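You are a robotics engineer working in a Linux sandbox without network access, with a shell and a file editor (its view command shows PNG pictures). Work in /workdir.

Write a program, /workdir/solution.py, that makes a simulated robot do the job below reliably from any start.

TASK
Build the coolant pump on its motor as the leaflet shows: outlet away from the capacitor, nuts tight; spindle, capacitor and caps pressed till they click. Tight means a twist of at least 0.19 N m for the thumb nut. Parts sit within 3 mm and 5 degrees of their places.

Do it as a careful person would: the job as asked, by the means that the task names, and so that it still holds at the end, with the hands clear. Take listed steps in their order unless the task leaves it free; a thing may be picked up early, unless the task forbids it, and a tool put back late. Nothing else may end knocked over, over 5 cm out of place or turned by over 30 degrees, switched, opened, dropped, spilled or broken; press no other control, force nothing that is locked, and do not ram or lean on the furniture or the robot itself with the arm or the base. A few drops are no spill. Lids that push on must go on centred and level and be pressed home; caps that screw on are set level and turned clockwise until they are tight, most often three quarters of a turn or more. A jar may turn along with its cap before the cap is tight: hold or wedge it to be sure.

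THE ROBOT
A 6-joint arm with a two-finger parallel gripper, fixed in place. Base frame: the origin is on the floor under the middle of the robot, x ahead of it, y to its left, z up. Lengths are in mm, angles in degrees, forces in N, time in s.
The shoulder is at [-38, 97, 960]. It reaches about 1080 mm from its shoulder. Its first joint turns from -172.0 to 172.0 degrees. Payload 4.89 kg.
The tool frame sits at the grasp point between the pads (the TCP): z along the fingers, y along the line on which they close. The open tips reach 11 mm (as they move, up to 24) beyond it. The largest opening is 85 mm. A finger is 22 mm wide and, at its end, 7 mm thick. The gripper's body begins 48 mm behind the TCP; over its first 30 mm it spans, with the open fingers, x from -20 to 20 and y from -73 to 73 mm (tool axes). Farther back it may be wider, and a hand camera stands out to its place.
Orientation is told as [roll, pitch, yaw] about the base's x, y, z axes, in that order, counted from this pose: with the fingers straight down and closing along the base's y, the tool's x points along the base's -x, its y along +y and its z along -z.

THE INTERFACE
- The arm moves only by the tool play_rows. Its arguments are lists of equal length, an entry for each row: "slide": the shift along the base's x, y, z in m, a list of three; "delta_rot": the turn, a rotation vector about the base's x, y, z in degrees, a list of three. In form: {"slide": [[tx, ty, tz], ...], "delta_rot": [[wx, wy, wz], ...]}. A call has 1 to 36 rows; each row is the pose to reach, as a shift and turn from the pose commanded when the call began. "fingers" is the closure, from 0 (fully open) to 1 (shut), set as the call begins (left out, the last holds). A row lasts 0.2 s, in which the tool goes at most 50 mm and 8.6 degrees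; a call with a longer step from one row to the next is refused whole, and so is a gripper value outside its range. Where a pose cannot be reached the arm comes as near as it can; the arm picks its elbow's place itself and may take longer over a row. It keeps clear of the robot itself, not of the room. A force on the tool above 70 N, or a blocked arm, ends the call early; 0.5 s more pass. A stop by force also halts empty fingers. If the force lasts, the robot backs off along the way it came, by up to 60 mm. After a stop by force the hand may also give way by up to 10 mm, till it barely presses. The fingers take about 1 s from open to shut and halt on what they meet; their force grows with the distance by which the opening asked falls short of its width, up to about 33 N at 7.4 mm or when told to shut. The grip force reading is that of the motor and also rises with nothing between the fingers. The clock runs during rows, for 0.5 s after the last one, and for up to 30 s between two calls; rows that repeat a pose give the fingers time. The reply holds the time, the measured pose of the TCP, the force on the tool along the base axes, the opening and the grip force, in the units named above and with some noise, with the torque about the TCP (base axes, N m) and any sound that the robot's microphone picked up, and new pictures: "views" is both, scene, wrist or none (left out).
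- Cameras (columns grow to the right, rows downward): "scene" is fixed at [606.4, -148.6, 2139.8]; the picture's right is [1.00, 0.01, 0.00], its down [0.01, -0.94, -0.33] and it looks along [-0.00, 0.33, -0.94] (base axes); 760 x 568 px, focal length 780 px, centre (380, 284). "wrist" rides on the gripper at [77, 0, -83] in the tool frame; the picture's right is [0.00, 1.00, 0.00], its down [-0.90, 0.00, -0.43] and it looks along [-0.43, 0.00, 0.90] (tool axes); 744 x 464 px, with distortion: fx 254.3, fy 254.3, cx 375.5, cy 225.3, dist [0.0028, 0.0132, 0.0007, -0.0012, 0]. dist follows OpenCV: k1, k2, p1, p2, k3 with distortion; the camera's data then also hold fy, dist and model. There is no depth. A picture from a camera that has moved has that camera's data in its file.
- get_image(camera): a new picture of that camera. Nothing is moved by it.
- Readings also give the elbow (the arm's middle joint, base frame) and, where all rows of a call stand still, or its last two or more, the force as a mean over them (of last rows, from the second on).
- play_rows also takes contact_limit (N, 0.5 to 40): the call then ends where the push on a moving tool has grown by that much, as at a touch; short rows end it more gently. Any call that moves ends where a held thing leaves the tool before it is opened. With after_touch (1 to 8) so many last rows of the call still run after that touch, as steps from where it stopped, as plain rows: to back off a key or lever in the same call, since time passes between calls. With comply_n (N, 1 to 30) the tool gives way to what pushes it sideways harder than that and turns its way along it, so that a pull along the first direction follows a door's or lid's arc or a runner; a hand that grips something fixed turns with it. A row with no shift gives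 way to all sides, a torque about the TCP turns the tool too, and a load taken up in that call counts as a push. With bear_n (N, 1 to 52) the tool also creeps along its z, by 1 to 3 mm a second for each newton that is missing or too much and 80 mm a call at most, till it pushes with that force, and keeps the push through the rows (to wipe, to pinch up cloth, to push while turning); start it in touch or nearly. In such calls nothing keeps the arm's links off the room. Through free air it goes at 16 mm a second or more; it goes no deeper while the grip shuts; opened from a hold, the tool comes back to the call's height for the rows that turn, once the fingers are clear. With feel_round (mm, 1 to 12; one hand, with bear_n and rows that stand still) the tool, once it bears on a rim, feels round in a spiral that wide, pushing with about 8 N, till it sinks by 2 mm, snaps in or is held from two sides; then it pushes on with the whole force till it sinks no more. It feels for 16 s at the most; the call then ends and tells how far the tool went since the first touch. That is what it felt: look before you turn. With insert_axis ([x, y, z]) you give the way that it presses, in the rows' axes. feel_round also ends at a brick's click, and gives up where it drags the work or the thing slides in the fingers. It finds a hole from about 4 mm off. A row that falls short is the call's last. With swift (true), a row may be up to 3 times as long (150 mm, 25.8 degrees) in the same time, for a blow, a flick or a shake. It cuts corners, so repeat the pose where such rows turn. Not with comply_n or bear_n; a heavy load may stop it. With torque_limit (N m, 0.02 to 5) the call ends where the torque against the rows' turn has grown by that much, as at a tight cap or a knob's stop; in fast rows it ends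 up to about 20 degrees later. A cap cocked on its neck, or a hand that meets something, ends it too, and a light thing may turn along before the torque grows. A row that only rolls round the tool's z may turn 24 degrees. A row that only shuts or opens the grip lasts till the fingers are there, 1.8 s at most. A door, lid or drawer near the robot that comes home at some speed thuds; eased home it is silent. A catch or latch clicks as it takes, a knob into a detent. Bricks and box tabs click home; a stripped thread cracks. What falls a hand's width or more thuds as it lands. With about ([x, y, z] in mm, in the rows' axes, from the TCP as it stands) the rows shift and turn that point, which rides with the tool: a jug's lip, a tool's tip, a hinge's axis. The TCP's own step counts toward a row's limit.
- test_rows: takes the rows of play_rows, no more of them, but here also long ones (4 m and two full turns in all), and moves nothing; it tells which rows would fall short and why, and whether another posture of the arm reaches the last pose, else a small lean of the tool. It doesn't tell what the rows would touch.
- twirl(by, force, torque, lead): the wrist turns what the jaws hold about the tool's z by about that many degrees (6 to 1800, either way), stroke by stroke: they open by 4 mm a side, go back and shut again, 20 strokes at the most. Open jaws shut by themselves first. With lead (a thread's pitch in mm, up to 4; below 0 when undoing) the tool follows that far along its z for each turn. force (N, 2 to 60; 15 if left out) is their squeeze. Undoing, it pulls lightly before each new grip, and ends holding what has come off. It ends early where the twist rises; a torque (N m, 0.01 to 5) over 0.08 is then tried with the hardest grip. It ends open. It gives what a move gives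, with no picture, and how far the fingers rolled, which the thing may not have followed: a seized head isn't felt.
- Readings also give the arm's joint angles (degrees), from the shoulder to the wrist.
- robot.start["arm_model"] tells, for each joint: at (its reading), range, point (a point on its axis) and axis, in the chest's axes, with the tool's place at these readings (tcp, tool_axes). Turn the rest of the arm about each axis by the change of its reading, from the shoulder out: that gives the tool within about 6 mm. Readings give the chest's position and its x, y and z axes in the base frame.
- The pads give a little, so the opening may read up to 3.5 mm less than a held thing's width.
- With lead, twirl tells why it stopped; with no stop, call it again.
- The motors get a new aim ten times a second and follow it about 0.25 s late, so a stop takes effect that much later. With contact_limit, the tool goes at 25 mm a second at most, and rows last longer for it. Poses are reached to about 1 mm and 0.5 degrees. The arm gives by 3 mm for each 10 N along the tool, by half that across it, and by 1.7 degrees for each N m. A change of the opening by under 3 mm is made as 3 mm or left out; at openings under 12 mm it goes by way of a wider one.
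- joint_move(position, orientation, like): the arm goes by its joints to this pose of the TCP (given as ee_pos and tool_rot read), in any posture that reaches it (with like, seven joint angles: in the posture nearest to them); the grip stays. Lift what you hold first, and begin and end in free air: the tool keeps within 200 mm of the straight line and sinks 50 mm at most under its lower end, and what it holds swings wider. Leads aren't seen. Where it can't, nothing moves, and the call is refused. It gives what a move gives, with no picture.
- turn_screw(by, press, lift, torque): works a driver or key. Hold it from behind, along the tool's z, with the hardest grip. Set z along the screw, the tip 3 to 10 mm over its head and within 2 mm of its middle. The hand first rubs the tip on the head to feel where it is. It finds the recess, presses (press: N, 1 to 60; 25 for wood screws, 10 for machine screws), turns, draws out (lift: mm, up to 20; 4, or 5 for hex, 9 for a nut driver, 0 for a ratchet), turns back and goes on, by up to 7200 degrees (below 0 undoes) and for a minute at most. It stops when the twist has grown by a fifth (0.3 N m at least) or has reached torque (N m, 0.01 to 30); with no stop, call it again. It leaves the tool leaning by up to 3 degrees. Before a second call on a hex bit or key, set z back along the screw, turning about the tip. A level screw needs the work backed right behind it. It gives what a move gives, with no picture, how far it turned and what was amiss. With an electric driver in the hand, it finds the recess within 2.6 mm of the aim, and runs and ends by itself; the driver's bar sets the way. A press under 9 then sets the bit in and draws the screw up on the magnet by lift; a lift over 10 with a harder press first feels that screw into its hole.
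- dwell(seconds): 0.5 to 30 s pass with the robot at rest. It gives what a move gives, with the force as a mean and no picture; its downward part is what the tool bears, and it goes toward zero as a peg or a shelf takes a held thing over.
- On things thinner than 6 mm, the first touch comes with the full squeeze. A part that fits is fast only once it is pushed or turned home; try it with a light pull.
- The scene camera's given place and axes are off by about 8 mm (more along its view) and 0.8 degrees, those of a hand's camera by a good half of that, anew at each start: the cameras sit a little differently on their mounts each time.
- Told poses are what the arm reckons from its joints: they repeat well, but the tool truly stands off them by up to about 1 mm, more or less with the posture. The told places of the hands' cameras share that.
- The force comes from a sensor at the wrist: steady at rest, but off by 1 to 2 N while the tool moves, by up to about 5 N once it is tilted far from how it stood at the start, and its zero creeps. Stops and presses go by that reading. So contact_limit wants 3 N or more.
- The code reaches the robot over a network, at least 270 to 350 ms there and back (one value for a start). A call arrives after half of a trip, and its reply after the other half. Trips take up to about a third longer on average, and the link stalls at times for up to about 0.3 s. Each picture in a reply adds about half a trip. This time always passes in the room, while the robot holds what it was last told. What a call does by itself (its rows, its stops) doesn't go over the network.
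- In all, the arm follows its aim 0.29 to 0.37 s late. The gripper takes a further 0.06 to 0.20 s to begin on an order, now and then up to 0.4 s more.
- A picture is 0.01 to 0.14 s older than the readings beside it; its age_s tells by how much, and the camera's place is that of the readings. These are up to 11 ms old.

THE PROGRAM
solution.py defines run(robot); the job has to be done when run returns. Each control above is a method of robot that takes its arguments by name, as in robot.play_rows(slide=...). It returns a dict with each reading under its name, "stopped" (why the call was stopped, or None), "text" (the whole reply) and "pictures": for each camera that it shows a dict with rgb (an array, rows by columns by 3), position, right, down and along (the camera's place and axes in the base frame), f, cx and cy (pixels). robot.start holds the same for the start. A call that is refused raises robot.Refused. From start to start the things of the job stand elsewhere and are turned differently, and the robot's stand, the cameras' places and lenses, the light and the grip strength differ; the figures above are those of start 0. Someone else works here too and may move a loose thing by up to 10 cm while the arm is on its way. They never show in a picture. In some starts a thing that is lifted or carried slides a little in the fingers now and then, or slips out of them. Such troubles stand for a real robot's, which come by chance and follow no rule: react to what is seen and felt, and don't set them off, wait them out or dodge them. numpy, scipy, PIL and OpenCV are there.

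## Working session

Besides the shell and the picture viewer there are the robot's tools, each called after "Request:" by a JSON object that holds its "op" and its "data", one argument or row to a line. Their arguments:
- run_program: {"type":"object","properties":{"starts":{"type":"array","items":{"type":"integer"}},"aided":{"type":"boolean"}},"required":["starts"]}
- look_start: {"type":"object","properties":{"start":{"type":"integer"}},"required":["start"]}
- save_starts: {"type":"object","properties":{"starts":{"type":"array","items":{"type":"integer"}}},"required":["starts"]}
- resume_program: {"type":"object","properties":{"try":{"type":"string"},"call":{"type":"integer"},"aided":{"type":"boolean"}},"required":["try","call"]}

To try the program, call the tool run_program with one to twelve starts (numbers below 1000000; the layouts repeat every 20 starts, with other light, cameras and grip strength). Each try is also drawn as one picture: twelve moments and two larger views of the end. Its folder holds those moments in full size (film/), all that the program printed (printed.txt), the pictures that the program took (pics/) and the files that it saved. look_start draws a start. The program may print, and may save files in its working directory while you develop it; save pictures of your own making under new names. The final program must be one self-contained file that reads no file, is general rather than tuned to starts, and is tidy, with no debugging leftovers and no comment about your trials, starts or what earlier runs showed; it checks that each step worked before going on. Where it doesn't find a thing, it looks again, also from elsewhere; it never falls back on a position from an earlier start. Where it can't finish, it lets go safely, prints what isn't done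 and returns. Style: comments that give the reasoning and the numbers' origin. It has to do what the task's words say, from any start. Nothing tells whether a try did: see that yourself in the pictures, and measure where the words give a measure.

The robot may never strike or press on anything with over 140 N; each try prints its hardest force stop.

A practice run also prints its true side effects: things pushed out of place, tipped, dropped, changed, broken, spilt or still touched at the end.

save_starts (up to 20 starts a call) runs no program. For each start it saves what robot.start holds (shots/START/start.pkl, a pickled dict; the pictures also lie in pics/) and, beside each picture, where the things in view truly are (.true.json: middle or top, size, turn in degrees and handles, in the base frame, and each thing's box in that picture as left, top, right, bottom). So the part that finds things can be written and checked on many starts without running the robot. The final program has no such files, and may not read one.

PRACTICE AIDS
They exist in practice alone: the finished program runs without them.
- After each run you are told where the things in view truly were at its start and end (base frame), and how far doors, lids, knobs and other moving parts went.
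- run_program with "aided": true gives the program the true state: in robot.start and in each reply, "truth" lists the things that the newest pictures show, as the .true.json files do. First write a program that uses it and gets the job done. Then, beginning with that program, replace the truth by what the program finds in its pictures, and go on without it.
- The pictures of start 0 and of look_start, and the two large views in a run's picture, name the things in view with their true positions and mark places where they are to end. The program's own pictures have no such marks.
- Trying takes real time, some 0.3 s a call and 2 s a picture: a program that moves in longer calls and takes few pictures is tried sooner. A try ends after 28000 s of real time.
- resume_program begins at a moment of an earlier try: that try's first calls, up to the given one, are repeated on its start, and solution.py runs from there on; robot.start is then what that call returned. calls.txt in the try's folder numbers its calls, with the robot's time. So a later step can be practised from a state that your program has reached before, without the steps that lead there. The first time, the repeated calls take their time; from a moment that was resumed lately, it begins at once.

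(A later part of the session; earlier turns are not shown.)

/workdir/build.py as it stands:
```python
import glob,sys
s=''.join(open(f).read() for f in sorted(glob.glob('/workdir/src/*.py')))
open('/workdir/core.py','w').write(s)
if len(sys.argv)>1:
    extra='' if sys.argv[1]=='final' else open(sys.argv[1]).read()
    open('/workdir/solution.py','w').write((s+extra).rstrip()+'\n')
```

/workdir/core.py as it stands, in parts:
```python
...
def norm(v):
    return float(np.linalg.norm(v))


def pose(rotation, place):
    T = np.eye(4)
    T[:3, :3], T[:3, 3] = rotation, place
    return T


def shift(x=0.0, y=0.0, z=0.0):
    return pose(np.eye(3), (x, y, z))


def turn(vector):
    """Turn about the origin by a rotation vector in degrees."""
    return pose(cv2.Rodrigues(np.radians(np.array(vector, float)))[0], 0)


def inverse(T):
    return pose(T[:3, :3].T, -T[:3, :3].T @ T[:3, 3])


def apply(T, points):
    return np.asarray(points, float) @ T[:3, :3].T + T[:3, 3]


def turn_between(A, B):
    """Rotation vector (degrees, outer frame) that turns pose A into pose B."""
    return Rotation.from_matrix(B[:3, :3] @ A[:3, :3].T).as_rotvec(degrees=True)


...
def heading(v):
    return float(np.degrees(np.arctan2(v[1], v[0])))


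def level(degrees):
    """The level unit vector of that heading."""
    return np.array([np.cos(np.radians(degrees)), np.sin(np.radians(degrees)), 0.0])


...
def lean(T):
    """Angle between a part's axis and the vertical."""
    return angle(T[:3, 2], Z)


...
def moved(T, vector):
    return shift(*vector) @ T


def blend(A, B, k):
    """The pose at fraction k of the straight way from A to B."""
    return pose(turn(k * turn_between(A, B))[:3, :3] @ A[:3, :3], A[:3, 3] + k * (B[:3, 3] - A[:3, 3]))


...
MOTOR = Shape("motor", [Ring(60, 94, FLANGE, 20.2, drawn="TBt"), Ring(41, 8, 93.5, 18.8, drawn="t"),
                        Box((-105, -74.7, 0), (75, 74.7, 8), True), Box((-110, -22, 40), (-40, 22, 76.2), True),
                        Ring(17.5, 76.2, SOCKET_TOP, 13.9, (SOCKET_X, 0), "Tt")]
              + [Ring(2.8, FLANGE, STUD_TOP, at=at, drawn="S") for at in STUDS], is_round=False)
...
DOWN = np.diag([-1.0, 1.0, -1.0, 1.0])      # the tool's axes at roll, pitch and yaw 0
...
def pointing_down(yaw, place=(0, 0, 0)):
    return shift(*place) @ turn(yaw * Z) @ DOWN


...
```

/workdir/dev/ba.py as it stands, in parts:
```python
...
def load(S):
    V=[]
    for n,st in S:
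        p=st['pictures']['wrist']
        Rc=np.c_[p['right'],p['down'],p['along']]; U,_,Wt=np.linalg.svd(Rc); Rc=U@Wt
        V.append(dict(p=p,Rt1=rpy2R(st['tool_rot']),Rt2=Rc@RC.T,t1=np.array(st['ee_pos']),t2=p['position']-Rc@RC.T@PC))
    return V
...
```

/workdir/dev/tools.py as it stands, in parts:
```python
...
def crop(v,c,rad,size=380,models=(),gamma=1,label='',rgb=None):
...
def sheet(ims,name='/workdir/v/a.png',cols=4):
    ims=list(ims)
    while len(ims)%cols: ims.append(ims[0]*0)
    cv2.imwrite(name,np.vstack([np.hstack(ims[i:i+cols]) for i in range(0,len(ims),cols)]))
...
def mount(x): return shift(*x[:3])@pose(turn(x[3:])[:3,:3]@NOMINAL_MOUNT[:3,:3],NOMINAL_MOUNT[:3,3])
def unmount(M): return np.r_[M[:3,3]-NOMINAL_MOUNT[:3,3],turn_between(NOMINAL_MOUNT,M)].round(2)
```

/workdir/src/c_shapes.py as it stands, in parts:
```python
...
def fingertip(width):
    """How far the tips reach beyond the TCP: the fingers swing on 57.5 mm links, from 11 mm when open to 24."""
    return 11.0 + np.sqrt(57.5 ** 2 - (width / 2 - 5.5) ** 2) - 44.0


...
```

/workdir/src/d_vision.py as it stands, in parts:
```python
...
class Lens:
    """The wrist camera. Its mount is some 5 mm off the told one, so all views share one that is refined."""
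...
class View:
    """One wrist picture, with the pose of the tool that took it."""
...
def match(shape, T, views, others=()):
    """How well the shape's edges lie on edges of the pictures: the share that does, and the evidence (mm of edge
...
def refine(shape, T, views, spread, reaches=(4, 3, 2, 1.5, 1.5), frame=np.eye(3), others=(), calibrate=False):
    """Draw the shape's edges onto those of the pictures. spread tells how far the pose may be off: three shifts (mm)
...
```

View /workdir/start0/pics/000_scene.png

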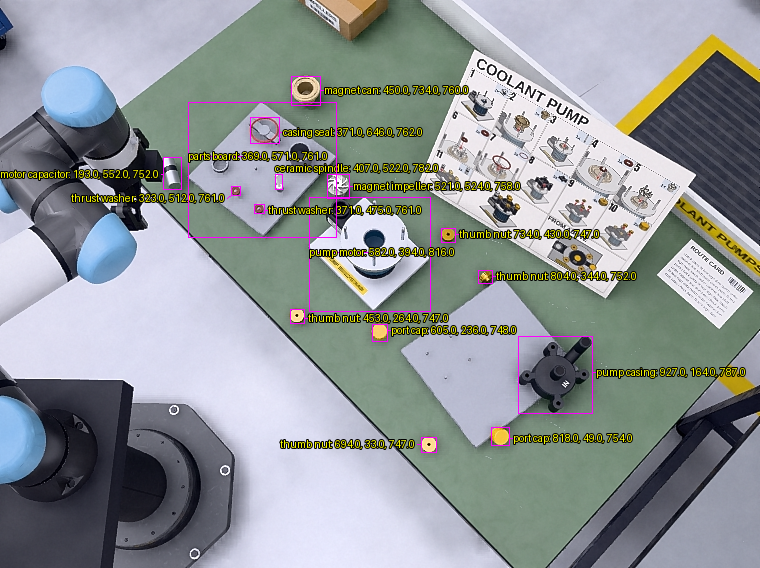

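```bash
cd /workdir; head -c 5000 all_truth.txt; ls runs; ls runs/003_start0 | head -20; python3 -c "
import json;d=json.load(open('shots/0/pics/000_scene.true.json'));print(json.dumps(d)[:1500])"
```

```text
--- 0 [236.6, 368.4, 1035.0] [0.0, 0.0, 0.0] [-0.0, 0.1, 960.0] [ 606.4 -148.6 2139.8] 254.3 (464, 744, 3) (568, 760, 3)
   pump motor [582.0, 394.0, 816.0] [185.0, 150.0, 153.0] -45.0 0 [740.0, 893.0] 
   magnet can [450.0, 734.0, 760.0] [58.0, 58.0, 40.0] -134.0 0 [740.0, 780.0] 
   thrust washer [371.0, 475.0, 761.0] [18.0, 18.0, 3.0] -38.0 0 [760.0, 763.0] 
   magnet impeller [521.0, 524.0, 758.0] [42.0, 42.0, 36.0] -145.0 0 [740.0, 776.0] 
   thrust washer [323.0, 512.0, 761.0] [18.0, 18.0, 3.0] -38.0 0 [760.0, 763.0] 
   casing seal [371.0, 646.0, 762.0] [58.0, 58.0, 4.0] -38.0 0 [760.0, 763.0] 
   pump casing [927.0, 164.0, 787.0] [125.0, 90.0, 74.0] 47.0 0 [750.0, 824.0] 
   ceramic spindle [407.0, 522.0, 782.0] [11.0, 11.0, 57.0] -38.0 0 [754.0, 811.0] 
   thumb nut [804.0, 344.0, 752.0] [25.0, 25.0, 15.0] -142.0 90 [737.0, 767.0] 
   thumb nut [453.0, 264.0, 747.0] [25.0, 25.0, 15.0] -2.0 0 [740.0, 755.0] 
   thumb nut [694.0, 33.0, 747.0] [25.0, 25.0, 15.0] -13.0 0 [740.0, 755.0] 
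   thumb nut [734.0, 430.0, 747.0] [25.0, 25.0, 15.0] 30.0 0 [740.0, 755.0] 
   port cap [818.0, 49.0, 754.0] [28.0, 28.0, 16.0] -108.0 33 [737.0, 772.0] 
   port cap [605.0, 236.0, 748.0] [28.0, 28.0, 16.0] -39.0 0 [740.0, 756.0] 
   motor capacitor [193.0, 552.0, 752.0] [25.0, 25.0, 58.0] -81.0 90 [740.0, 765.0] 
   parts board [369.0, 571.0, 761.0] [200.0, 220.0, 42.0] -38.0 0 [740.0, 782.0] 
--- 1 [426.1, 226.9, 1120.1] [0.0, -0.1, 0.0] [0.1, -0.0, 960.0] [ 102.8  293.3 1804.4] 254.3 (464, 744, 3) (568, 760, 3)
   pump motor [518.0, 434.0, 816.0] [185.0, 150.0, 153.0] 54.0 0 [740.0, 893.0] 
   magnet can [129.0, 619.0, 760.0] [58.0, 58.0, 40.0] -46.0 0 [740.0, 780.0] 
   thrust washer [258.0, 470.0, 761.0] [18.0, 18.0, 3.0] -45.0 0 [760.0, 763.0] 
   magnet impeller [225.0, 370.0, 758.0] [42.0, 42.0, 36.0] -87.0 0 [740.0, 776.0] 
   thrust washer [216.0, 513.0, 761.0] [18.0, 18.0, 3.0] -45.0 0 [760.0, 763.0] 
   casing seal [279.0, 640.0, 762.0] [58.0, 58.0, 4.0] -45.0 0 [760.0, 763.0] 
   pump casing [449.0, 218.0, 781.0] [125.0, 90.0, 74.0] 171.0 10 [734.0, 828.0] 
   ceramic spindle [301.0, 513.0, 782.0] [11.0, 11.0, 57.0] -45.0 0 [754.0, 811.0] 
   thumb nut [321.0, 378.0, 747.0] [25.0, 25.0, 15.0] 81.0 0 [740.0, 755.0] 
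   thumb nut [597.0, 144.0, 757.0] [25.0, 25.0, 15.0] 88.0 0 [750.0, 765.0] 
   thumb nut [779.0, 348.0, 747.0] [25.0, 25.0, 15.0] 36.0 0 [740.0, 755.0] 
   thumb nut [262.0, 316.0, 747.0] [25.0, 25.0, 15.0] -18.0 0 [740.0, 755.0] 
   port cap [688.0, 381.0, 748.0] [28.0, 28.0, 16.0] 76.0 180 [740.0, 756.0] 
   port cap [375.0, 351.0, 748.0] [28.0, 28.0, 16.0] 177.0 0 [740.0, 756.0] 
   motor capacitor [408.0, 624.0, 752.0] [25.0, 25.0, 58.0] -45.0 90 [740.0, 765.0] 
   parts board [642.0, 183.0, 748.0] [220.0, 240.0, 17.0] -49.0 0 [740.0, 757.0] 
--- 2 [255.4, 559.4, 1092.5] [0.0, 0.0, 0.1] [0.0, -0.1, 960.1] [-341.7  599.9 1418.2] 254.3 (464, 744, 3) (568, 760, 3)
   pump motor [330.0, 437.0, 816.0] [185.0, 150.0, 153.0] 168.0 0 [740.0, 893.0] 
   magnet can [544.0, 518.0, 760.0] [58.0, 58.0, 40.0] 140.0 0 [740.0, 780.0] 
   thrust washer [221.0, 609.0, 761.0] [18.0, 18.0, 3.0] -42.0 0 [760.0, 763.0] 
   magnet impeller [432.0, 671.0, 758.0] [42.0, 42.0, 36.0] -167.0 0 [740.0, 776.0] 
   thrust washer [177.0, 649.0, 761.0] [18.0, 18.0, 3.0] -42.0 0 [760.0, 763.0] 
   casing seal [234.0, 779.0, 762.0] [58.0, 58.0, 4.0] -42.0 0 [760.0, 763.0] 
   pump casing [655.0, 335.0, 787.0] [125.0, 90.0, 74.0] -61.0 0 [750.0, 824.0] 
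   ceramic spindle [261.0, 653.0, 782.0] [11.0, 11.0, 57.0] -42.0 0 [754.0, 811.0] 
   thumb nut [598.0, 266.0, 757.0] [25.0, 25.0, 15.0] -115.0 0 [750.0, 765.0] 
   thumb nut [535.0, 211.0, 757.0] [25.0, 25.0, 15.0] 104.0 0 [750.0, 765.0] 
   thumb nut [659.0, 192.0, 757.0] [25.0, 25.0, 15.0] 21.0 0 [750.0, 765.0] 
   thumb nut [452.0, 566.0, 747.0] [25.0, 25.0, 15.0] -31.0 0 [740.0, 755.0] 
   port cap [617.0, 154.0, 758.0] [28.0, 28.0, 16.0] -141.0 0 [750.0, 766.0] 
   port cap [382.0, 279.0, 748.0] [28.0, 28.0, 16.0] -39.0 0 [740.0, 756.0] 
   motor capacitor [100.0, 622.0, 752.0] [25.0, 25.0, 58.0] -82.0 90 [736.0, 768.0] 
   parts board [227.0, 705.0, 761.0] [200.0, 220.0, 42.0] -42.0 0 [740.0, 782.0] 
--- 3 [627.0, 78.1, 1097.6] [0.0, 0.0, 0.0] [0.0, 0.1, 960.0] [-185.6  477.6 1525. ] 254.3 (464, 744, 3) (568, 760, 3)
   pump motor [485.0, 357.0, 816.0] [185.0, 150.0, 153.0] 50.0 0 [740.0, 893.0] 
   magnet can [216.0, 535.0, 760.0] [58.0, 58.0, 40.0] 147.0 0 [740.0, 780.0] 
   thrust washer [324.0, 593.0, 761.0] [18.0, 18.0, 3.0] -35.0 0 [760.0, 763.0] 
   magnet impeller [616.0, 566.0, 758.0] [42.0, 42.0, 36.0] 103.0 0 [740.0, 776.0] 
   thrust washer [275.0, 627.0, 761.0] [18.0, 18.0, 3.0] -35.0 0 [760.0, 763.0] 
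   casing seal [317.0, 763.0, 762.0] [58.0, 58.0, 4.0] -35.0 0 [760.0, 763.0] 
   pump casing [762.0, 368.0, 787.0] [125.0, 90.0, 74.0] -139.0 0 [750.0, 824.0] 
   ceramic spindle [359.0, 641.0, 782.0] [11.0, 11.0, 57.0] -35.0 0 [754.0, 811.0] 
   thumb nut 002_start0
003_start0
004_start5
005_start20
005_start21
005_start22
005_start23
005_start24
005_start25
005_start26
005_start27
005_start28
005_start29
calls.txt
film
film.png
pics
printed.txt
shots.pkl
solution.py
{"time_s": 0.0, "things": [{"name": "pump motor", "centre": [582.0, 394.0, 816.0], "size": [185.0, 150.0, 153.0], "yaw": -45.0, "tilt": 0, "foot_top_z": [740.0, 893.0], "box": [309, 197, 430, 311]}, {"name": "magnet can", "centre": [450.0, 734.0, 760.0], "size": [58.0, 58.0, 40.0], "yaw": -134.0, "tilt": 0, "foot_top_z": [740.0, 780.0], "box": [291, 76, 320, 105]}, {"name": "thrust washer", "centre": [371.0, 475.0, 761.0], "size": [18.0, 18.0, 3.0], "yaw": -38.0, "tilt": 0, "foot_top_z": [760.0, 763.0], "box": [254, 204, 264, 213]}, {"name": "magnet impeller", "centre": [521.0, 524.0, 758.0], "size": [42.0, 42.0, 36.0], "yaw": -145.0, "tilt": 0, "foot_top_z": [740.0, 776.0], "box": [327, 174, 349, 198]}, {"name": "thrust washer", "centre": [323.0, 512.0, 761.0], "size": [18.0, 18.0, 3.0], "yaw": -38.0, "tilt": 0, "foot_top_z": [760.0, 763.0], "box": [231, 186, 240, 195]}, {"name": "casing seal", "centre": [371.0, 646.0, 762.0], "size": [58.0, 58.0, 4.0], "yaw": -38.0, "tilt": 0, "foot_top_z": [760.0, 763.0], "box": [250, 117, 279, 143]}, {"name": "pump casing", "centre": [927.0, 164.0, 787.0], "size": [125.0, 90.0, 74.0], "yaw": 47.0, "tilt": 0, "foot_top_z": [750.0, 824.0], "box": [518, 336, 592, 413]}, {"name": "ceramic spindle", "centre": [407.0, 522.0, 782.0], "size": [11.0, 11.0, 57.0], "yaw": -38.0,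 "tilt": 0, "foot_top_z": [754.0, 811.0], "box": [275, 174, 282, 189]}, {"name": "thumb nut", "centre": [804.0, 344.0, 752.0], "size": [25.0, 25.0, 15.0], "yaw": -142.0, "til
```

```bash
cd /workdir; python3 build.py; cat > t0.py <<'E'
from dev.tools import *
import time
S=pickle.load(open('runs/003_start0/shots.pkl','rb'))
lens=Lens(S[1][1]['pictures']['wrist'])
V=[View(r,lens) if 'wrist' in r.get('pictures',{}) else None for n,r in S]
for i,(n,r) in enumerate(S[:13]): print(i,n,r['ee_pos'],r['tool_rot'])
T=shift(582,394,740)@turn(-45*Z)@shift(17.5,0,0)
t=time.time()
T=refine(MOTOR,T,V[1:10],(10,10,5,1,1,5),reaches=(10,8,6,4,3,2,1.5,1.5),calibrate=True)
print(time.time()-t,T[:3,3],heading(T[:3,0]),lean(T),unmount(lens.mount),match(MOTOR,T,V[1:10]))
sheet([crop(v,apply(T,(-15,0,90)),130,models=[(MOTOR.solids,T)],label=i) for i,v in enumerate(V[1:9])])
E
python3 t0.py
```

```text
0 start [236.6, 368.4, 1035.0] [0.0, 0.0, 0.0]
1 motor [582.4, 394.2, 924.4] [0.1, 0.1, -44.9]
2 motor [582.4, 394.1, 924.5] [0.2, 0.0, 0.1]
3 motor [582.4, 394.2, 924.6] [0.2, 0.0, 45.0]
4 motor [582.4, 394.3, 924.7] [0.2, -0.1, 90.1]
5 motor [582.0, 394.0, 925.1] [-0.1, 0.1, 135.1]
6 motor [631.6, 344.4, 925.1] [-0.1, 0.1, 135.0]
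7 motor [582.5, 323.7, 924.6] [0.0, -0.1, 90.2]
8 motor [532.4, 344.4, 924.4] [-0.2, 0.0, 45.0]
9 motor [532.4, 443.3, 925.2] [0.0, 0.0, -44.9]
10 ceramic spindle [407.3, 522.4, 832.5] [0.1, 0.0, 45.1]
11 ceramic spindle [364.5, 479.7, 842.9] [0.1, -0.1, 45.1]
12 ceramic spindle [449.6, 564.7, 843.0] [0.1, 0.0, 45.1]
0.17590904235839844 [593.78658336 382.79173521 740.82402057] -44.9280672600617 0.26965333406242464 [-0.26 -0.78  3.04  0.28  0.79 -0.57] (0.6097444842200342, 2688.0853097639583)
```

View /workdir/v/a.png

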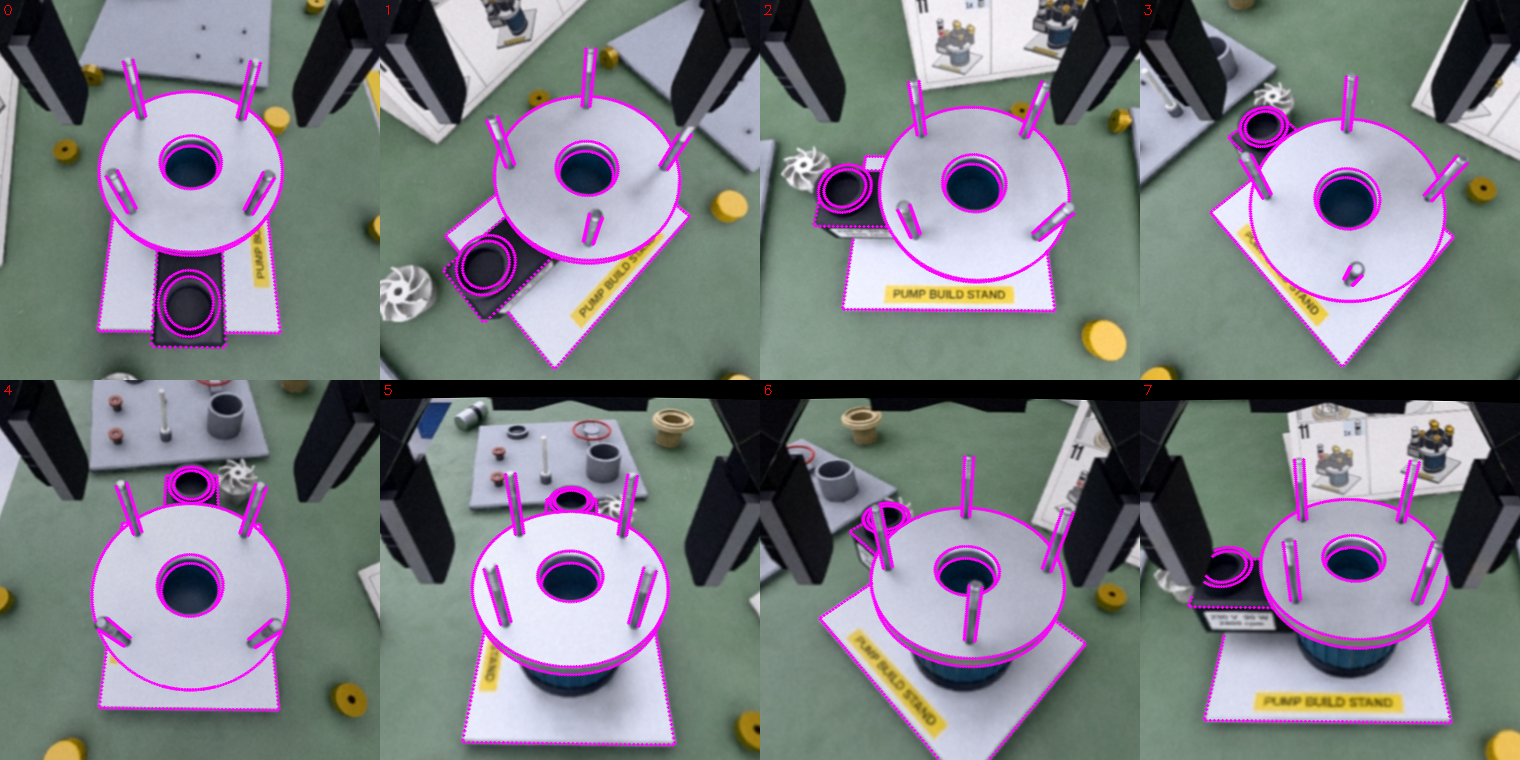

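```bash
cd /workdir; cat > dev/exp.py <<'E'
import sys; sys.path.insert(0,'/workdir')
from core import *
import pickle
np.set_printoptions(precision=2,suppress=True,linewidth=160)
def meas(r): return shift(*r['ee_pos'])@pose(Rotation.from_euler('xyz',r['tool_rot'],degrees=True).as_matrix(),0)@DOWN
class Dev:
    def __init__(s,robot):
        s.robot=robot; s.last=robot.start; s.aim=meas(s.last); s.shots=[]
    @property
    def T(s): return meas(s.last)
    def rows(s,Ts,name=None,**kw):
        A=s.aim
        s.last=r=s.robot.play_rows(slide=[((T[:3,3]-A[:3,3])/1000).tolist() for T in Ts],delta_rot=[turn_between(A,T).tolist() for T in Ts],**(dict(views='wrist') if name else {}),**kw)
        s.aim=Ts[-1]
        if r['stopped'] or 'out of reach' in r['text'] or 'bear_n' in kw or 'comply_n' in kw: s.aim=s.T; print('>>',r['stopped'],'|',r['text'])
        if name: s.shots.append((name,r))
        return r
    def go(s,T,name=None,step=40,hold=2,**kw):
        A=s.aim; w=turn_between(A,T); d=T[:3,3]-A[:3,3]
        n=int(max(1,np.ceil(norm(d)/step),np.ceil(norm(w)/8)))
        return s.rows([blend(A,T,k/n) for k in range(1,n+1)]+[T]*hold,name,**kw)
    def err(s): return np.r_[s.T[:3,3]-s.aim[:3,3],turn_between(s.aim,s.T)]
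    def save(s): pickle.dump(s.shots,open('shots.pkl','wb'))
E
cat > solution.py <<'E'
import sys; sys.path.insert(0,'/workdir')
from dev.exp import *
def run(robot):
    d=Dev(robot)
    print(robot.start['text'])
    P=pointing_down(45,(500,250,1000))
    d.go(P); print('arrive',d.err())
    for k in range(3): d.rows([P]*3); print('hold',d.err())
    for k in range(1,11): d.go(moved(P,(0.2*k,0,0))); print('x',d.T[:3,3],d.err())
    for k in range(9,-1,-1): d.go(moved(P,(0.2*k,0,0))); print('x',d.T[:3,3],d.err())
    for k in range(1,6): d.go(moved(P,(0,0.3*k,0))); print('y',d.T[:3,3],d.err())
    # descending in steps
    for rep in range(3):
        Q=moved(P,(rep*.4,0,0))
        d.go(Q); print('top',d.err())
        for k in range(1,7): d.go(moved(Q,(0,0,-3*k))); print('z',d.T[:3,3],d.err())
    # decaying circle dither
    for rep in range(6):
        Q=moved(P,(rep*.3,-rep*.2,0))
        d.rows([moved(Q,r*level(a)) for r,a in zip(np.linspace(2,0,12),np.arange(12)*120)]+[Q]); print('dither',d.err())
    for rep in range(6):
        Q=moved(P,(rep*.3,-rep*.2,0))
        d.rows([moved(Q,(0,0,r*(-1)**k)) for k,r in enumerate(np.linspace(2,0,8))]+[Q]); print('zdither',d.err())
    # touch the bench with shut fingers
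    B=pointing_down(45,(520,230,790)); d.go(moved(B,(0,0,100)),fingers=1.0); d.go(B); print(d.last['text'])
    r=d.go(moved(B,(0,0,-35)),step=2,hold=0,contact_limit=4); print(r.keys(),d.T[:3,3],r['wrist_force'])
    r=d.rows([d.aim]*3); print(r['text'])
    r=d.rows([d.aim]*8,bear_n=20)
    r=d.rows([d.aim]*3); print(r['text'])
    r=d.go(moved(d.aim,(0,0,3))); print(r['text'])
    r=d.go(moved(d.aim,(0,0,10))); print(r['text'],d.err())
    r=d.go(moved(d.aim,(0,0,-25)),step=1,hold=0,contact_limit=30); 
    r=d.rows([d.aim]*3); print(r['text'])
    r=d.go(moved(d.aim,(0,0,20))); print(r['text'],d.err())
    d.go(moved(B,(0,0,100)))
E
```

```text
(no output)
```

Request:
{"op": "run_program", "data": {
  "starts": [0],
  "aided": true
}}

```text
start 0: the program ran to its end; ended at 142 s after 74 calls; force stops 0; side effects: none; picture: runs/007_start0/film.png
truly, at the start (base frame, mm): pump motor middle [582.0, 394.0, 816.0], turned -45.0 degrees; magnet can middle [450.0, 734.0, 760.0], turned -134.0 degrees; thrust washer middle [371.0, 475.0, 761.0], turned -38.0 degrees; magnet impeller middle [521.0, 524.0, 758.0], turned -145.0 degrees; thrust washer middle [323.0, 512.0, 761.0], turned -38.0 degrees; casing seal middle [371.0, 646.0, 762.0], turned -38.0 degrees; pump casing middle [927.0, 164.0, 787.0], turned 47.0 degrees; ceramic spindle middle [407.0, 522.0, 782.0], turned -38.0 degrees; thumb nut middle [804.0, 344.0, 752.0], turned -142.0 degrees; thumb nut middle [453.0, 264.0, 747.0], turned -2.0 degrees; thumb nut middle [694.0, 33.0, 747.0], turned -13.0 degrees; thumb nut middle [734.0, 430.0, 747.0], turned 30.0 degrees; port cap middle [818.0, 49.0, 754.0], turned -108.0 degrees; port cap middle [605.0, 236.0, 748.0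], turned -39.0 degrees; motor capacitor middle [193.0, 552.0, 752.0], turned -81.0 degrees; parts board middle [369.0, 571.0, 761.0], turned -38.0 degrees
truly, at the end (base frame, mm): pump motor middle [582.0, 394.0, 816.0], turned -45.0 degrees; magnet can middle [450.0, 734.0, 760.0], turned -134.0 degrees; thrust washer middle [371.0, 475.0, 761.0], turned -38.0 degrees; magnet impeller middle [521.0, 524.0, 758.0], turned -145.0 degrees; thrust washer middle [323.0, 512.0, 761.0], turned -38.0 degrees; casing seal middle [371.0, 646.0, 762.0], turned -38.0 degrees; pump casing middle [927.0, 164.0, 787.0], turned 47.0 degrees; ceramic spindle middle [407.0, 522.0, 782.0], turned -38.0 degrees; thumb nut middle [804.0, 344.0, 752.0], turned -142.0 degrees; thumb nut middle [453.0, 264.0, 747.0], turned -2.0 degrees; thumb nut middle [694.0, 33.0, 747.0], turned -13.0 degrees; thumb nut middle [734.0, 430.0, 747.0], turned 30.0 degrees; port cap middle [818.0, 49.0, 754.0], turned -108.0 degrees; port cap middle [605.0, 236.0, 748.0], turned -39.0 degrees; motor capacitor middle [193.0, 552.0, 752.0], turned -81.0 degrees; parts board middle [805.0, 188.0, 748.0], turned -53.0 degrees
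st_force: [-2.9, 0.3, 10.8]
mean force: [-2.99, 0.13, 11.18]
moment: [-0.13, 0.04, 0.02]
gripper_width: 0.0
finger_force: 26.3
joint angles: [11.5, 26.7, 0.0, 121.7, 148.4, 90.0, -33.5]
elbow: [246.2, 44.9, 1339.8]
joints allow a turn about the tool's z of: [200.0, -140.0]
chest position: [-0.2, -0.0, 960.0]
chest axes: [[1.0, 0.0, 0.0002], [0.0, 1.0, 0.0001], [-0.0002, -0.0001, 1.0]]
t: 132.6
ee_pos: [519.8, 229.8, 769.2]
tool_rot: [0.0, 0.1, 45.0]
wrist_force: [0.1, 0.6, -1.0]
mean force: [0.08, 0.48, -0.93]
moment: [-0.08, 0.01, 0.0]
gripper_width: 0.0
finger_force: 26.0
joint angles: [11.5, 26.0, 0.0, 121.6, 147.5, 90.0, -33.5]
elbow: [241.1, 44.1, 1342.0]
joints allow a turn about the tool's z of: [200.0, -140.0]
chest position: [-0.0, 0.1, 960.0]
chest axes: [[1.0, 0.0, 0.0], [0.0, 1.0, 0.0], [0.0, 0.0, 1.0]] [ 0.1   0.   -7.7  -0.07  0.07 -0.  ]
>> stopped in row 18: the force on the tool changed by as much as was asked; the commanded pose now lies on the row's line, as far along as the tool got | t: 137.1
ee_pos: [519.7, 230.0, 763.8]
tool_rot: [0.0, 0.1, 45.0]
wrist_force: [0.1, 1.0, 1.2]
moment: [-0.12, 0.02, 0.02]
gripper_width: 0.0
finger_force: 26.4
joint angles: [11.5, 26.7, 0.0, 121.6, 148.2, 90.0, -33.5]
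elbow: [246.0, 45.0, 1340.1]
joints allow a turn about the tool's z of: [200.0, -140.0]
chest position: [-0.0, 0.1, 960.0]
chest axes: [[1.0, 0.0, 0.0001], [0.0, 1.0, 0.0], [-0.0001, 0.0, 1.0]]
stopped in row 18: the force on the tool changed by as much as was asked; the commanded pose now lies on the row's line, as far along as the tool got
t: 138.7
ee_pos: [519.7, 230.0, 763.8]
tool_rot: [0.0, 0.1, 45.0]
wrist_force: [0.3, 1.0, -0.2]
mean force: [0.24, 1.14, 0.2]
moment: [-0.15, 0.08, 0.02]
gripper_width: 0.0
finger_force: 26.0
joint angles: [11.5, 26.7, 0.0, 121.7, 148.3, 90.0, -33.5]
elbow: [246.0, 45.0, 1340.1]
joints allow a turn about the tool's z of: [200.0, -140.0]
chest position: [-0.0, 0.1, 960.0]
chest axes: [[1.0, 0.0, 0.0], [0.0, 1.0, 0.0], [0.0, 0.0, 1.0]]
t: 140.2
ee_pos: [519.8, 229.9, 783.8]
tool_rot: [0.0, 0.0, 45.0]
wrist_force: [0.6, -0.2, -0.9]
mean force: [0.39, 0.0, -0.57]
moment: [0.04, 0.07, -0.01]
gripper_width: 0.0
finger_force: 26.6
joint angles: [11.5, 24.0, 0.0, 121.2, 145.2, 90.0, -33.5]
elbow: [228.0, 41.0, 1348.0]
joints allow a turn about the tool's z of: [200.0, -140.0]
chest position: [-0.0, 0.1, 960.0]
chest axes: [[1.0, 0.0, 0.0], [0.0, 1.0, 0.0], [0.0, 0.0, 1.0]] [ 0.1  -0.1   0.    0.07 -0.07  0.  ]
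```

```bash
cd /workdir; grep -v -E "^(chest|elbow|joint|moment|tool_rot|gripper_w|finger_f)" runs/007_start0/printed.txt
```

```text
t: 0.0
ee_pos: [236.6, 368.4, 1035.0]
wrist_force: [0.0, 0.0, 0.0]
arrive [ 0.5  -0.6  -0.6   0.    0.14 -0.  ]
hold [ 0.4  -0.5  -0.5  -0.07  0.07  0.  ]
hold [ 0.4  -0.5  -0.5  -0.07  0.07  0.  ]
hold [ 0.4  -0.5  -0.5  -0.07  0.07  0.  ]
x [500.4 249.5 999.5] [ 0.2  -0.5  -0.5  -0.07  0.07  0.  ]
x [500.2 250.5 999.5] [-0.2   0.5  -0.5  -0.07  0.07  0.  ]
x [500.2 250.5 999.5] [-0.4   0.5  -0.5  -0.07  0.07  0.  ]
x [500.2 250.5 999.5] [-0.6   0.5  -0.5  -0.07  0.07  0.  ]
x [501.2 250.5 999.4] [ 0.2   0.5  -0.6  -0.07  0.07  0.  ]
x [501.2 250.5 999.4] [ 0.    0.5  -0.6  -0.07  0.07  0.  ]
x [501.1 250.5 999.4] [-0.3   0.5  -0.6  -0.07  0.07  0.  ]
x [501.1 250.5 999.4] [-0.5   0.5  -0.6  -0.07  0.07  0.  ]
x [501.2 250.5 999.4] [-0.6   0.5  -0.6  -0.07  0.07  0.  ]
x [502.4 250.5 999.6] [ 0.4   0.5  -0.4  -0.07  0.07  0.  ]
x [502.3 250.5 999.6] [ 0.5   0.5  -0.4  -0.07  0.07  0.  ]
x [501.4 250.4 999.4] [-0.2   0.4  -0.6  -0.07  0.07  0.  ]
x [501.4 250.4 999.4] [ 0.    0.4  -0.6  -0.07  0.07  0.  ]
x [501.4 250.4 999.4] [ 0.2   0.4  -0.6  -0.07  0.07  0.  ]
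x [501.5 250.4 999.4] [ 0.5   0.4  -0.6  -0.07  0.07  0.  ]
x [501.4 250.4 999.4] [ 0.6   0.4  -0.6  -0.07  0.07  0.  ]
x [500.3 250.4 999.7] [-0.3   0.4  -0.3  -0.07  0.07  0.  ]
x [500.4 250.4 999.6] [ 0.    0.4  -0.4  -0.07  0.07  0.  ]
x [500.4 250.4 999.6] [ 0.2   0.4  -0.4  -0.07  0.07  0.  ]
x [500.4 250.4 999.6] [ 0.4   0.4  -0.4  -0.07  0.07  0.  ]
y [500.4 250.4 999.6] [ 0.4   0.1  -0.4  -0.07  0.07  0.  ]
y [500.4 250.4 999.6] [ 0.4  -0.2  -0.4  -0.07  0.07  0.  ]
y [500.4 250.4 999.6] [ 0.4  -0.5  -0.4  -0.07  0.07  0.  ]
y [500.2 251.5 999.4] [ 0.2   0.3  -0.6  -0.07  0.07  0.  ]
y [500.2 251.5 999.4] [ 0.2   0.   -0.6  -0.07  0.07  0.  ]
top [ 0.2   0.4  -0.6  -0.07  0.07  0.  ]
z [500.3 250.5 996.6] [ 0.3   0.5  -0.4  -0.07  0.21 -0.  ]
z [500.5 250.7 993.7] [ 0.5   0.7  -0.3  -0.07  0.07  0.  ]
z [500.4 250.5 990.7] [ 0.4   0.5  -0.3  -0.07  0.07  0.  ]
z [500.4 250.4 987.8] [ 0.4   0.4  -0.2  -0.07  0.07  0.  ]
z [500.4 250.6 984.9] [ 0.4   0.6  -0.1  -0.07  0.07  0.  ]
z [500.2 250.7 981.8] [ 0.2   0.7  -0.2  -0.07  0.07  0.  ]
top [-0.1  -0.4  -0.3  -0.07  0.07  0.  ]
z [500.3 250.6 996.8] [-0.1   0.6  -0.2  -0.07  0.07  0.  ]
z [500.3 250.5 993.6] [-0.1   0.5  -0.4  -0.07  0.07  0.  ]
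z [500.4 249.5 990.6] [ 0.   -0.5  -0.4  -0.07  0.07  0.  ]
z [500.4 249.7 987.7] [ 0.   -0.3  -0.3  -0.07  0.07  0.  ]
z [500.3 250.4 984.5] [-0.1   0.4  -0.5  -0.07  0.07  0.  ]
z [500.2 250.6 981.6] [-0.2   0.6  -0.4  -0.07  0.07  0.  ]
top [ 0.3  -0.3  -0.2  -0.07  0.07  0.  ]
z [501.  249.8 996.6] [ 0.2  -0.2  -0.4  -0.07  0.07  0.  ]
z [501.2 249.5 993.6] [ 0.4  -0.5  -0.4  -0.07  0.07  0.  ]
z [501.1 249.8 990.7] [ 0.3  -0.2  -0.3  -0.07  0.07  0.  ]
z [501.3 249.7 987.6] [ 0.5  -0.3  -0.4  -0.07  0.07  0.  ]
z [501.  249.9 984.6] [ 0.2  -0.1  -0.4  -0.07  0.07  0.  ]
z [500.9 249.8 981.8] [ 0.1  -0.2  -0.2  -0.07  0.07  0.  ]
dither [ 0.6   0.2  -0.1  -0.07  0.07  0.  ]
dither [ 0.6   0.4   0.1  -0.07  0.07  0.  ]
dither [ 0.2   0.4   0.2  -0.07  0.07  0.  ]
dither [ 0.1   0.3  -0.1  -0.07  0.07  0.  ]
dither [ 0.1  -0.1   0.1  -0.07  0.07  0.  ]
dither [-0.1   0.3   0.1  -0.07  0.07  0.  ]
zdither [ 0.3   0.1  -0.3  -0.07  0.07  0.  ]
zdither [ 0.    0.3   0.   -0.07  0.07  0.  ]
zdither [-0.3   0.6  -0.3  -0.07  0.07  0.  ]
zdither [ 0.   -0.3   0.2  -0.07  0.07  0.  ]
zdither [-0.3  -0.1  -0.3  -0.07  0.07  0.  ]
zdither [ 0.5   0.1  -0.2  -0.07  0.07  0.  ]
t: 120.0
ee_pos: [519.9, 230.1, 789.9]
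wrist_force: [-0.1, 0.0, -0.1]
mean force: [0.19, 0.2, -0.61]
>> stopped in row 16: the force on the tool changed by as much as was asked; the commanded pose now lies on the row's line, as far along as the tool got | t: 123.9
ee_pos: [519.7, 229.9, 764.0]
wrist_force: [-0.1, 1.2, 0.4]
stopped in row 16: the force on the tool changed by as much as was asked; the commanded pose now lies on the row's line, as far along as the tool got
dict_keys(['stopped', 'text', 't', 'ee_pos', 'tool_rot', 'wrist_force', 'moment', 'gripper_width', 'finger_force', 'joint angles', 'elbow', "joints allow a turn about the tool's z of", 'chest position', 'chest axes', 'stopped in row 16', 'truth', 'pictures']) [519.7 229.9 764. ] [-0.1, 1.2, 0.4]
t: 125.5
ee_pos: [519.7, 229.9, 764.0]
wrist_force: [-0.3, 1.0, 0.6]
mean force: [-0.16, 1.02, 0.39]
>> None | t: 128.0
ee_pos: [519.7, 229.8, 763.9]
wrist_force: [-4.8, -0.3, 18.4]
mean force: [-4.88, -0.19, 18.31]
t: 129.6
ee_pos: [519.7, 229.8, 763.9]
wrist_force: [-5.0, -0.1, 18.5]
mean force: [-4.84, -0.26, 18.6]
t: 131.1
ee_pos: [519.7, 229.8, 763.9]
wrist_force: [-2.9, 0.3, 10.8]
mean force: [-2.99, 0.13, 11.18]
t: 132.6
ee_pos: [519.8, 229.8, 769.2]
wrist_force: [0.1, 0.6, -1.0]
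mean force: [0.08, 0.48, -0.93]
>> stopped in row 18: the force on the tool changed by as much as was asked; the commanded pose now lies on the row's line, as far along as the tool got | t: 137.1
ee_pos: [519.7, 230.0, 763.8]
wrist_force: [0.1, 1.0, 1.2]
stopped in row 18: the force on the tool changed by as much as was asked; the commanded pose now lies on the row's line, as far along as the tool got
t: 138.7
ee_pos: [519.7, 230.0, 763.8]
wrist_force: [0.3, 1.0, -0.2]
mean force: [0.24, 1.14, 0.2]
t: 140.2
ee_pos: [519.8, 229.9, 783.8]
wrist_force: [0.6, -0.2, -0.9]
mean force: [0.39, 0.0, -0.57]
```

```bash
cd /workdir
cat > solution.py <<'E'
import sys; sys.path.insert(0,'/workdir')
from dev.exp import *
def brief(r,tag=''): print(tag,'t',r['t'],r['ee_pos'],r['tool_rot'],'F',r.get('mean force',r['wrist_force']),'M',r['moment'],'w',r['gripper_width'],r['finger_force'],[l for l in r['text'].split('\n') if not l.startswith(('t:','ee_pos','tool_rot','wrist_f','mean f','moment','gripper_w','finger_f','joint','elbow','chest'))])
def run(robot):
    d=Dev(robot); lens=Lens(robot.start['pictures']['wrist'])
    M=shift(582,394,740)@turn(-45*Z)@shift(17.5,0,0)
    c=apply(M,(0,0,FLANGE)); V=[]
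    d.go(pointing_down(0,(400,380,1035)))
    for yaw,tilt in ((-60,0),(0,-25),(45,25),(90,-25),(150,0),(45,0)):
        T=shift(*c)@turn(yaw*Z)@turn(tilt*Y)@shift(10,0,85)@DOWN
        V.append(View(d.go(T,'motor'),lens))
    M=refine(MOTOR,M,V,(10,10,5,1,1,5),reaches=(10,8,6,4,3,2,1.5,1.5),calibrate=True)
    print('motor',M[:3,3],heading(M[:3,0]),lean(M),match(MOTOR,M,V)); print('mount',lens.mount.tolist())
    # can
    C=shift(450,734,740); V=[]
    d.go(pointing_down(45,(560,420,1000))); d.go(pointing_down(70,(450,700,1000)))
    for p in ((50,55,70),(50,-55,70),(0,0,70)):
        T=pointing_down(70,C[:3,3]+(0,0,20))@shift(-p[0],-p[1],-p[2]); V.append(View(d.go(T,'can'),lens))
    C=refine(CAN,C,V,(5,5,5,2,2,0),reaches=(8,6,4,3,2,1.5,1.5)); print('can',C[:3,3],lean(C),match(CAN,C,V))
    G=pointing_down(70,C[:3,3]+(0,0,31+fingertip(58)))
    brief(d.go(G,step=15),'at can'); brief(d.rows([G]*6,'gripped',fingers=1.0),'grip')
    grip=inverse(d.T)@C; print(grip[:3,3])
    brief(d.go(moved(G,(0,0,200)),'lifted'),'lift')
    P=pointing_down(45,M[:3,3]+(0,0,74))@shift(*-grip[:3,3])
    brief(d.go(moved(P,(0,0,80)),'over'),'over'); d.go(moved(P,(0,0,38))); print(d.err())
    brief(d.go(moved(P,(0,0,-4)),step=2,hold=0,contact_limit=5),'down'); print('rest',d.T[:3,3]-P[:3,3])
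    brief(d.rows([d.aim]*4,'released',fingers=0.15),'open')
    brief(d.go(moved(P,(0,0,70)),'canin'),'up')
    d.save()
E
```

```text
(no output)
```

Request:
{"op": "run_program", "data": {
  "starts": [0],
  "aided": true
}}

```text
start 0: the program ran to its end; ended at 57 s after 20 calls; force stops 0; side effects: none; picture: runs/008_start0/film.png
truly, at the start (base frame, mm): pump motor middle [582.0, 394.0, 816.0], turned -45.0 degrees; magnet can middle [450.0, 734.0, 760.0], turned -134.0 degrees; thrust washer middle [371.0, 475.0, 761.0], turned -38.0 degrees; magnet impeller middle [521.0, 524.0, 758.0], turned -145.0 degrees; thrust washer middle [323.0, 512.0, 761.0], turned -38.0 degrees; casing seal middle [371.0, 646.0, 762.0], turned -38.0 degrees; pump casing middle [927.0, 164.0, 787.0], turned 47.0 degrees; ceramic spindle middle [407.0, 522.0, 782.0], turned -38.0 degrees; thumb nut middle [804.0, 344.0, 752.0], turned -142.0 degrees; thumb nut middle [453.0, 264.0, 747.0], turned -2.0 degrees; thumb nut middle [694.0, 33.0, 747.0], turned -13.0 degrees; thumb nut middle [734.0, 430.0, 747.0], turned 30.0 degrees; port cap middle [818.0, 49.0, 754.0], turned -108.0 degrees; port cap middle [605.0, 236.0, 748.0], turned -39.0 degrees; motor capacitor middle [193.0, 552.0, 752.0], turned -81.0 degrees; parts board middle [369.0, 571.0, 761.0], turned -38.0 degrees
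truly, at the end (base frame, mm): pump motor middle [582.0, 394.0, 816.0], turned -45.0 degrees; magnet can middle [593.0, 382.0, 834.0], turned -159.0 degrees; thrust washer middle [371.0, 475.0, 761.0], turned -38.0 degrees; magnet impeller middle [521.0, 524.0, 758.0], turned -145.0 degrees; thrust washer middle [323.0, 512.0, 761.0], turned -38.0 degrees; casing seal middle [371.0, 646.0, 762.0], turned -38.0 degrees; pump casing middle [927.0, 164.0, 787.0], turned 47.0 degrees; ceramic spindle middle [407.0, 522.0, 782.0], turned -38.0 degrees; thumb nut middle [804.0, 344.0, 752.0], turned -142.0 degrees; thumb nut middle [453.0, 264.0, 747.0], turned -2.0 degrees; thumb nut middle [694.0, 33.0, 747.0], turned -13.0 degrees; thumb nut middle [734.0, 430.0, 747.0], turned 30.0 degrees; port cap middle [818.0, 49.0, 754.0], turned -108.0 degrees; port cap middle [605.0, 236.0, 748.0], turned -39.0 degrees; motor capacitor middle [193.0, 552.0, 752.0], turned -81.0 degrees; parts board middle [805.0, 188.0, 748.0], turned -53.0 degrees
motor [593.68 382.39 740.09] -45.121002253653515 0.17789785822579127 (0.6013754511832822, 1656.5144614336787)
mount [[0.006641798584811967, -0.9071770401591099, -0.42069668921886627, 77.06508959771408], [0.9999650246375029, 0.008163801609884589, -0.0018170979591539923, -0.5436836245299141], [0.005082913856982566, -0.4206699064010057, 0.9071995336392603, -78.54483882355771], [0.0, 0.0, 0.0, 1.0]]
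can [449.48 734.43 739.71] 0.2036401926488021 (0.5407671354122772, 301.8280586877444)
at can t 36.3 [449.5, 734.4, 789.9] [0.1, 0.0, 69.9] F [0.47, 0.82, -0.21] M [-0.08, 0.04, 0.01] w 85.0 0.1 []
grip t 39.1 [449.5, 734.5, 790.2] [0.1, 0.0, 69.9] F [0.49, 0.72, 0.17] M [-0.08, 0.06, 0.01] w 58.1 32.5 []
[ 0.07 -0.1  50.49]
lift t 41.6 [449.4, 734.8, 990.1] [0.1, 0.0, 69.9] F [0.26, 0.17, -0.4] M [-0.05, 0.01, -0.01] w 58.1 31.8 []
over t 45.1 [594.0, 382.4, 944.4] [-0.1, 0.1, 45.1] F [0.68, 0.45, -0.37] M [-0.16, 0.02, 0.0] w 58.1 32.7 []
[ 0.34  0.09 -0.19 -0.14 -0.    0.1 ]
>> stopped in row 21: the force on the tool changed by as much as was asked; the commanded pose now lies on the row's line, as far along as the tool got | t: 52.3
ee_pos: [593.5, 382.7, 864.2]
tool_rot: [0.0, 0.1, 45.1]
wrist_force: [0.8, 1.5, 0.1]
moment: [-0.2, 0.08, 0.01]
gripper_width: 58.1
finger_force: 32.3
joint angles: [23.9, 30.8, 0.0, 93.1, 123.9, 90.0, -21.2]
elbow: [255.9, 94.8, 1325.1]
joints allow a turn about the tool's z of: [190.0, -150.0]
chest position: [-0.0, 0.1, 960.0]
chest axes: [[1.0, 0.0, 0.0], [0.0, 1.0, 0.0], [0.0, 0.0, 1.0]]
stopped in row 21: the force on the tool changed by as much as was asked; the commanded pose now lies on the row's line, as far along as the tool got
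down t 52.3 [593.5, 382.7, 864.2] [0.0, 0.1, 45.1] F [0.8, 1.5, 0.1] M [-0.2, 0.08, 0.01] w 58.1 32.3 ["stopped in row 21: the force on the tool changed by as much as was asked; the commanded pose now lies on the row's line, as far along as the tool got"]
rest [-0.16  0.19 -0.39]
open t 54.4 [593.5, 382.7, 864.2] [0.0, 0.1, 45.1] F [0.53, 1.36, -0.08] M [-0.21, 0.07, 0.02] w 72.8 0.1 []
up t 56.3 [593.7, 382.6, 934.7] [0.0, 0.1, 45.1] F [-0.45, 0.34, -0.69] M [-0.07, -0.03, 0.01] w 72.8 0.1 []
```

```bash
cd /workdir; cat >> dev/exp.py <<'E'
SKIP=('t:','ee_pos','tool_rot','wrist_f','mean f','moment','gripper_w','finger_f','joint','elbow','chest')
def brief(r,tag=''): print(tag,'t',r['t'],r['ee_pos'],'F',r.get('mean force',r['wrist_force']),'w',r['gripper_width'],r['finger_force'],[l[:150] for l in r['text'].split('\n') if not l.startswith(SKIP)])
def _rows(s,Ts,name=None,**kw):
    A=s.aim
    s.last=r=s.robot.play_rows(slide=[((T[:3,3]-A[:3,3])/1000).tolist() for T in Ts],delta_rot=[turn_between(A,T).tolist() for T in Ts],**(dict(views='wrist') if name else {}),**kw)
    s.aim=Ts[-1]
    if r['stopped'] or 'out of reach' in r['text'] or 'bear_n' in kw or 'comply_n' in kw: s.aim=s.T
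    if name: s.shots.append((name,r))
    return r
Dev.rows=_rows
MOUNT0=np.array([[0.006641798584811967, -0.9071770401591099, -0.42069668921886627, 77.06508959771408], [0.9999650246375029, 0.008163801609884589, -0.0018170979591539923, -0.5436836245299141], [0.005082913856982566, -0.4206699064010057, 0.9071995336392603, -78.54483882355771], [0.0, 0.0, 0.0, 1.0]])
M0=shift(593.68,382.39,740.09)@turn(-45.12*Z)
def lens0():
    l=Lens(pickle.load(open('/workdir/shots/0/start.pkl','rb'))['pictures']['wrist']); l.mount=MOUNT0.copy(); return l
def opening(w): return float(np.clip(1-w/85,0,1))
def hop(d,T,z=1010,name=None,**kw):
    A=d.aim; d.go(moved(A,(0,0,max(0,z-A[2,3]))),hold=0); d.go(moved(T,(0,0,max(0,z-T[2,3]))),hold=0,**kw); return d.go(T,name)
def locate(d,lens,shape,C,yaw,up=50,spread=(5,5,3,1,1,0)):
    V=[]; c=apply(C,shape.middle)
    for i,p in enumerate(((50,55,up),(50,-55,up),(0,0,up))):
        T=pointing_down(yaw,c)@shift(-p[0],-p[1],-p[2]-shape.height/2); V.append(View(d.go(T,shape.name) if i else hop(d,T,name=shape.name,fingers=0.0),lens))
    C=refine(shape,C,V,spread,reaches=(6,4,3,2,1.5,1.5)); print(shape.name,C[:3,3],round(lean(C),2),np.array(match(shape,C,V))); return C
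def pick(d,shape,C,yaw,tips=None,close=1.0,room=14):
    G=pointing_down(yaw,C[:3,3]+(0,0,(shape.tips if tips is None else tips)+fingertip(shape.grip)))
    d.go(moved(G,(0,0,30)),fingers=opening(shape.grip+room),hold=4)
    brief(d.go(G,step=10),'at'); brief(d.rows([G]*4,'gripped '+shape.name,fingers=close),'grip')
    grip=inverse(d.T)@C; print('grip',grip[:3,3])
    brief(d.go(moved(G,(0,0,40)),step=10),'lift'); return grip[:3,3]
def sync(d): d.aim=d.T
E
cat > solution.py <<'E'
import sys; sys.path.insert(0,'/workdir')
from dev.exp import *
def run(robot):
    d=Dev(robot); lens=lens0(); M=M0
    C=locate(d,lens,SPINDLE,shift(407,522,754),52); g=pick(d,SPINDLE,C,52)
    P=pointing_down(45,M[:3,3]+(0,0,75.5))@shift(*-g)
    hop(d,moved(P,(0,0,45)),name='over'); d.go(moved(P,(0,0,12)),step=10); print(d.err())
    brief(d.go(moved(P,(0,0,-4)),step=1.5,hold=0,contact_limit=3),'down'); print('rest',d.T[:3,3]-P[:3,3])
    A=d.aim
    for k in range(1,9): brief(d.go(moved(A,(0,0,-2*k)),hold=3),'push'); print('rest',d.T[:3,3]-P[:3,3])
    brief(d.go(moved(A,(0,0,0)),'pushed',hold=3),'back')
    brief(d.rows([d.aim]*4,'released',fingers=opening(20)),'open')
    brief(d.go(moved(P,(0,0,50)),'in'),'up')
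    # washer
    C=locate(d,lens,WASHER,shift(371,475,760),52); g=pick(d,WASHER,C,52)
    P=pointing_down(45,M[:3,3]+(0,0,116))@shift(*-g)
    hop(d,moved(P,(0,0,25)),name='over'); print(d.err())
    brief(d.go(P,'low',step=1.5,hold=0,contact_limit=3),'down'); print('rest',d.T[:3,3]-P[:3,3])
    brief(d.rows([d.aim]*4,'released',fingers=opening(28)),'open')
    brief(d.go(moved(P,(0,0,50)),'in'),'up')
    C=locate(d,lens,IMPELLER,shift(521,524,740),45); g=pick(d,IMPELLER,C,45,tips=27.5)
    P=pointing_down(45,M[:3,3]+(0,0,87.5))@shift(*-g)
    hop(d,moved(P,(0,0,52)),name='over'); print(d.err())
    brief(d.go(moved(P,(0,0,-3)),'low',step=2,hold=0,contact_limit=3),'down'); print('rest',d.T[:3,3]-P[:3,3])
    brief(d.rows([d.aim]*4,'released',fingers=opening(54)),'open')
    brief(d.go(moved(P,(0,0,50)),'in'),'up')
    C=locate(d,lens,WASHER,shift(323,512,760),52); g=pick(d,WASHER,C,52)
    P=pointing_down(45,M[:3,3]+(0,0,123.8))@shift(*-g)
    hop(d,moved(P,(0,0,18)),name='over'); print(d.err())
    brief(d.go(moved(P,(0,0,-3)),'low',step=1.5,hold=0,contact_limit=3),'down'); print('rest',d.T[:3,3]-P[:3,3])
    brief(d.rows([d.aim]*4,'released',fingers=opening(28)),'open')
    brief(d.go(moved(P,(0,0,50)),'in'),'up')
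    d.save()
E
```

```text
(no output)
```

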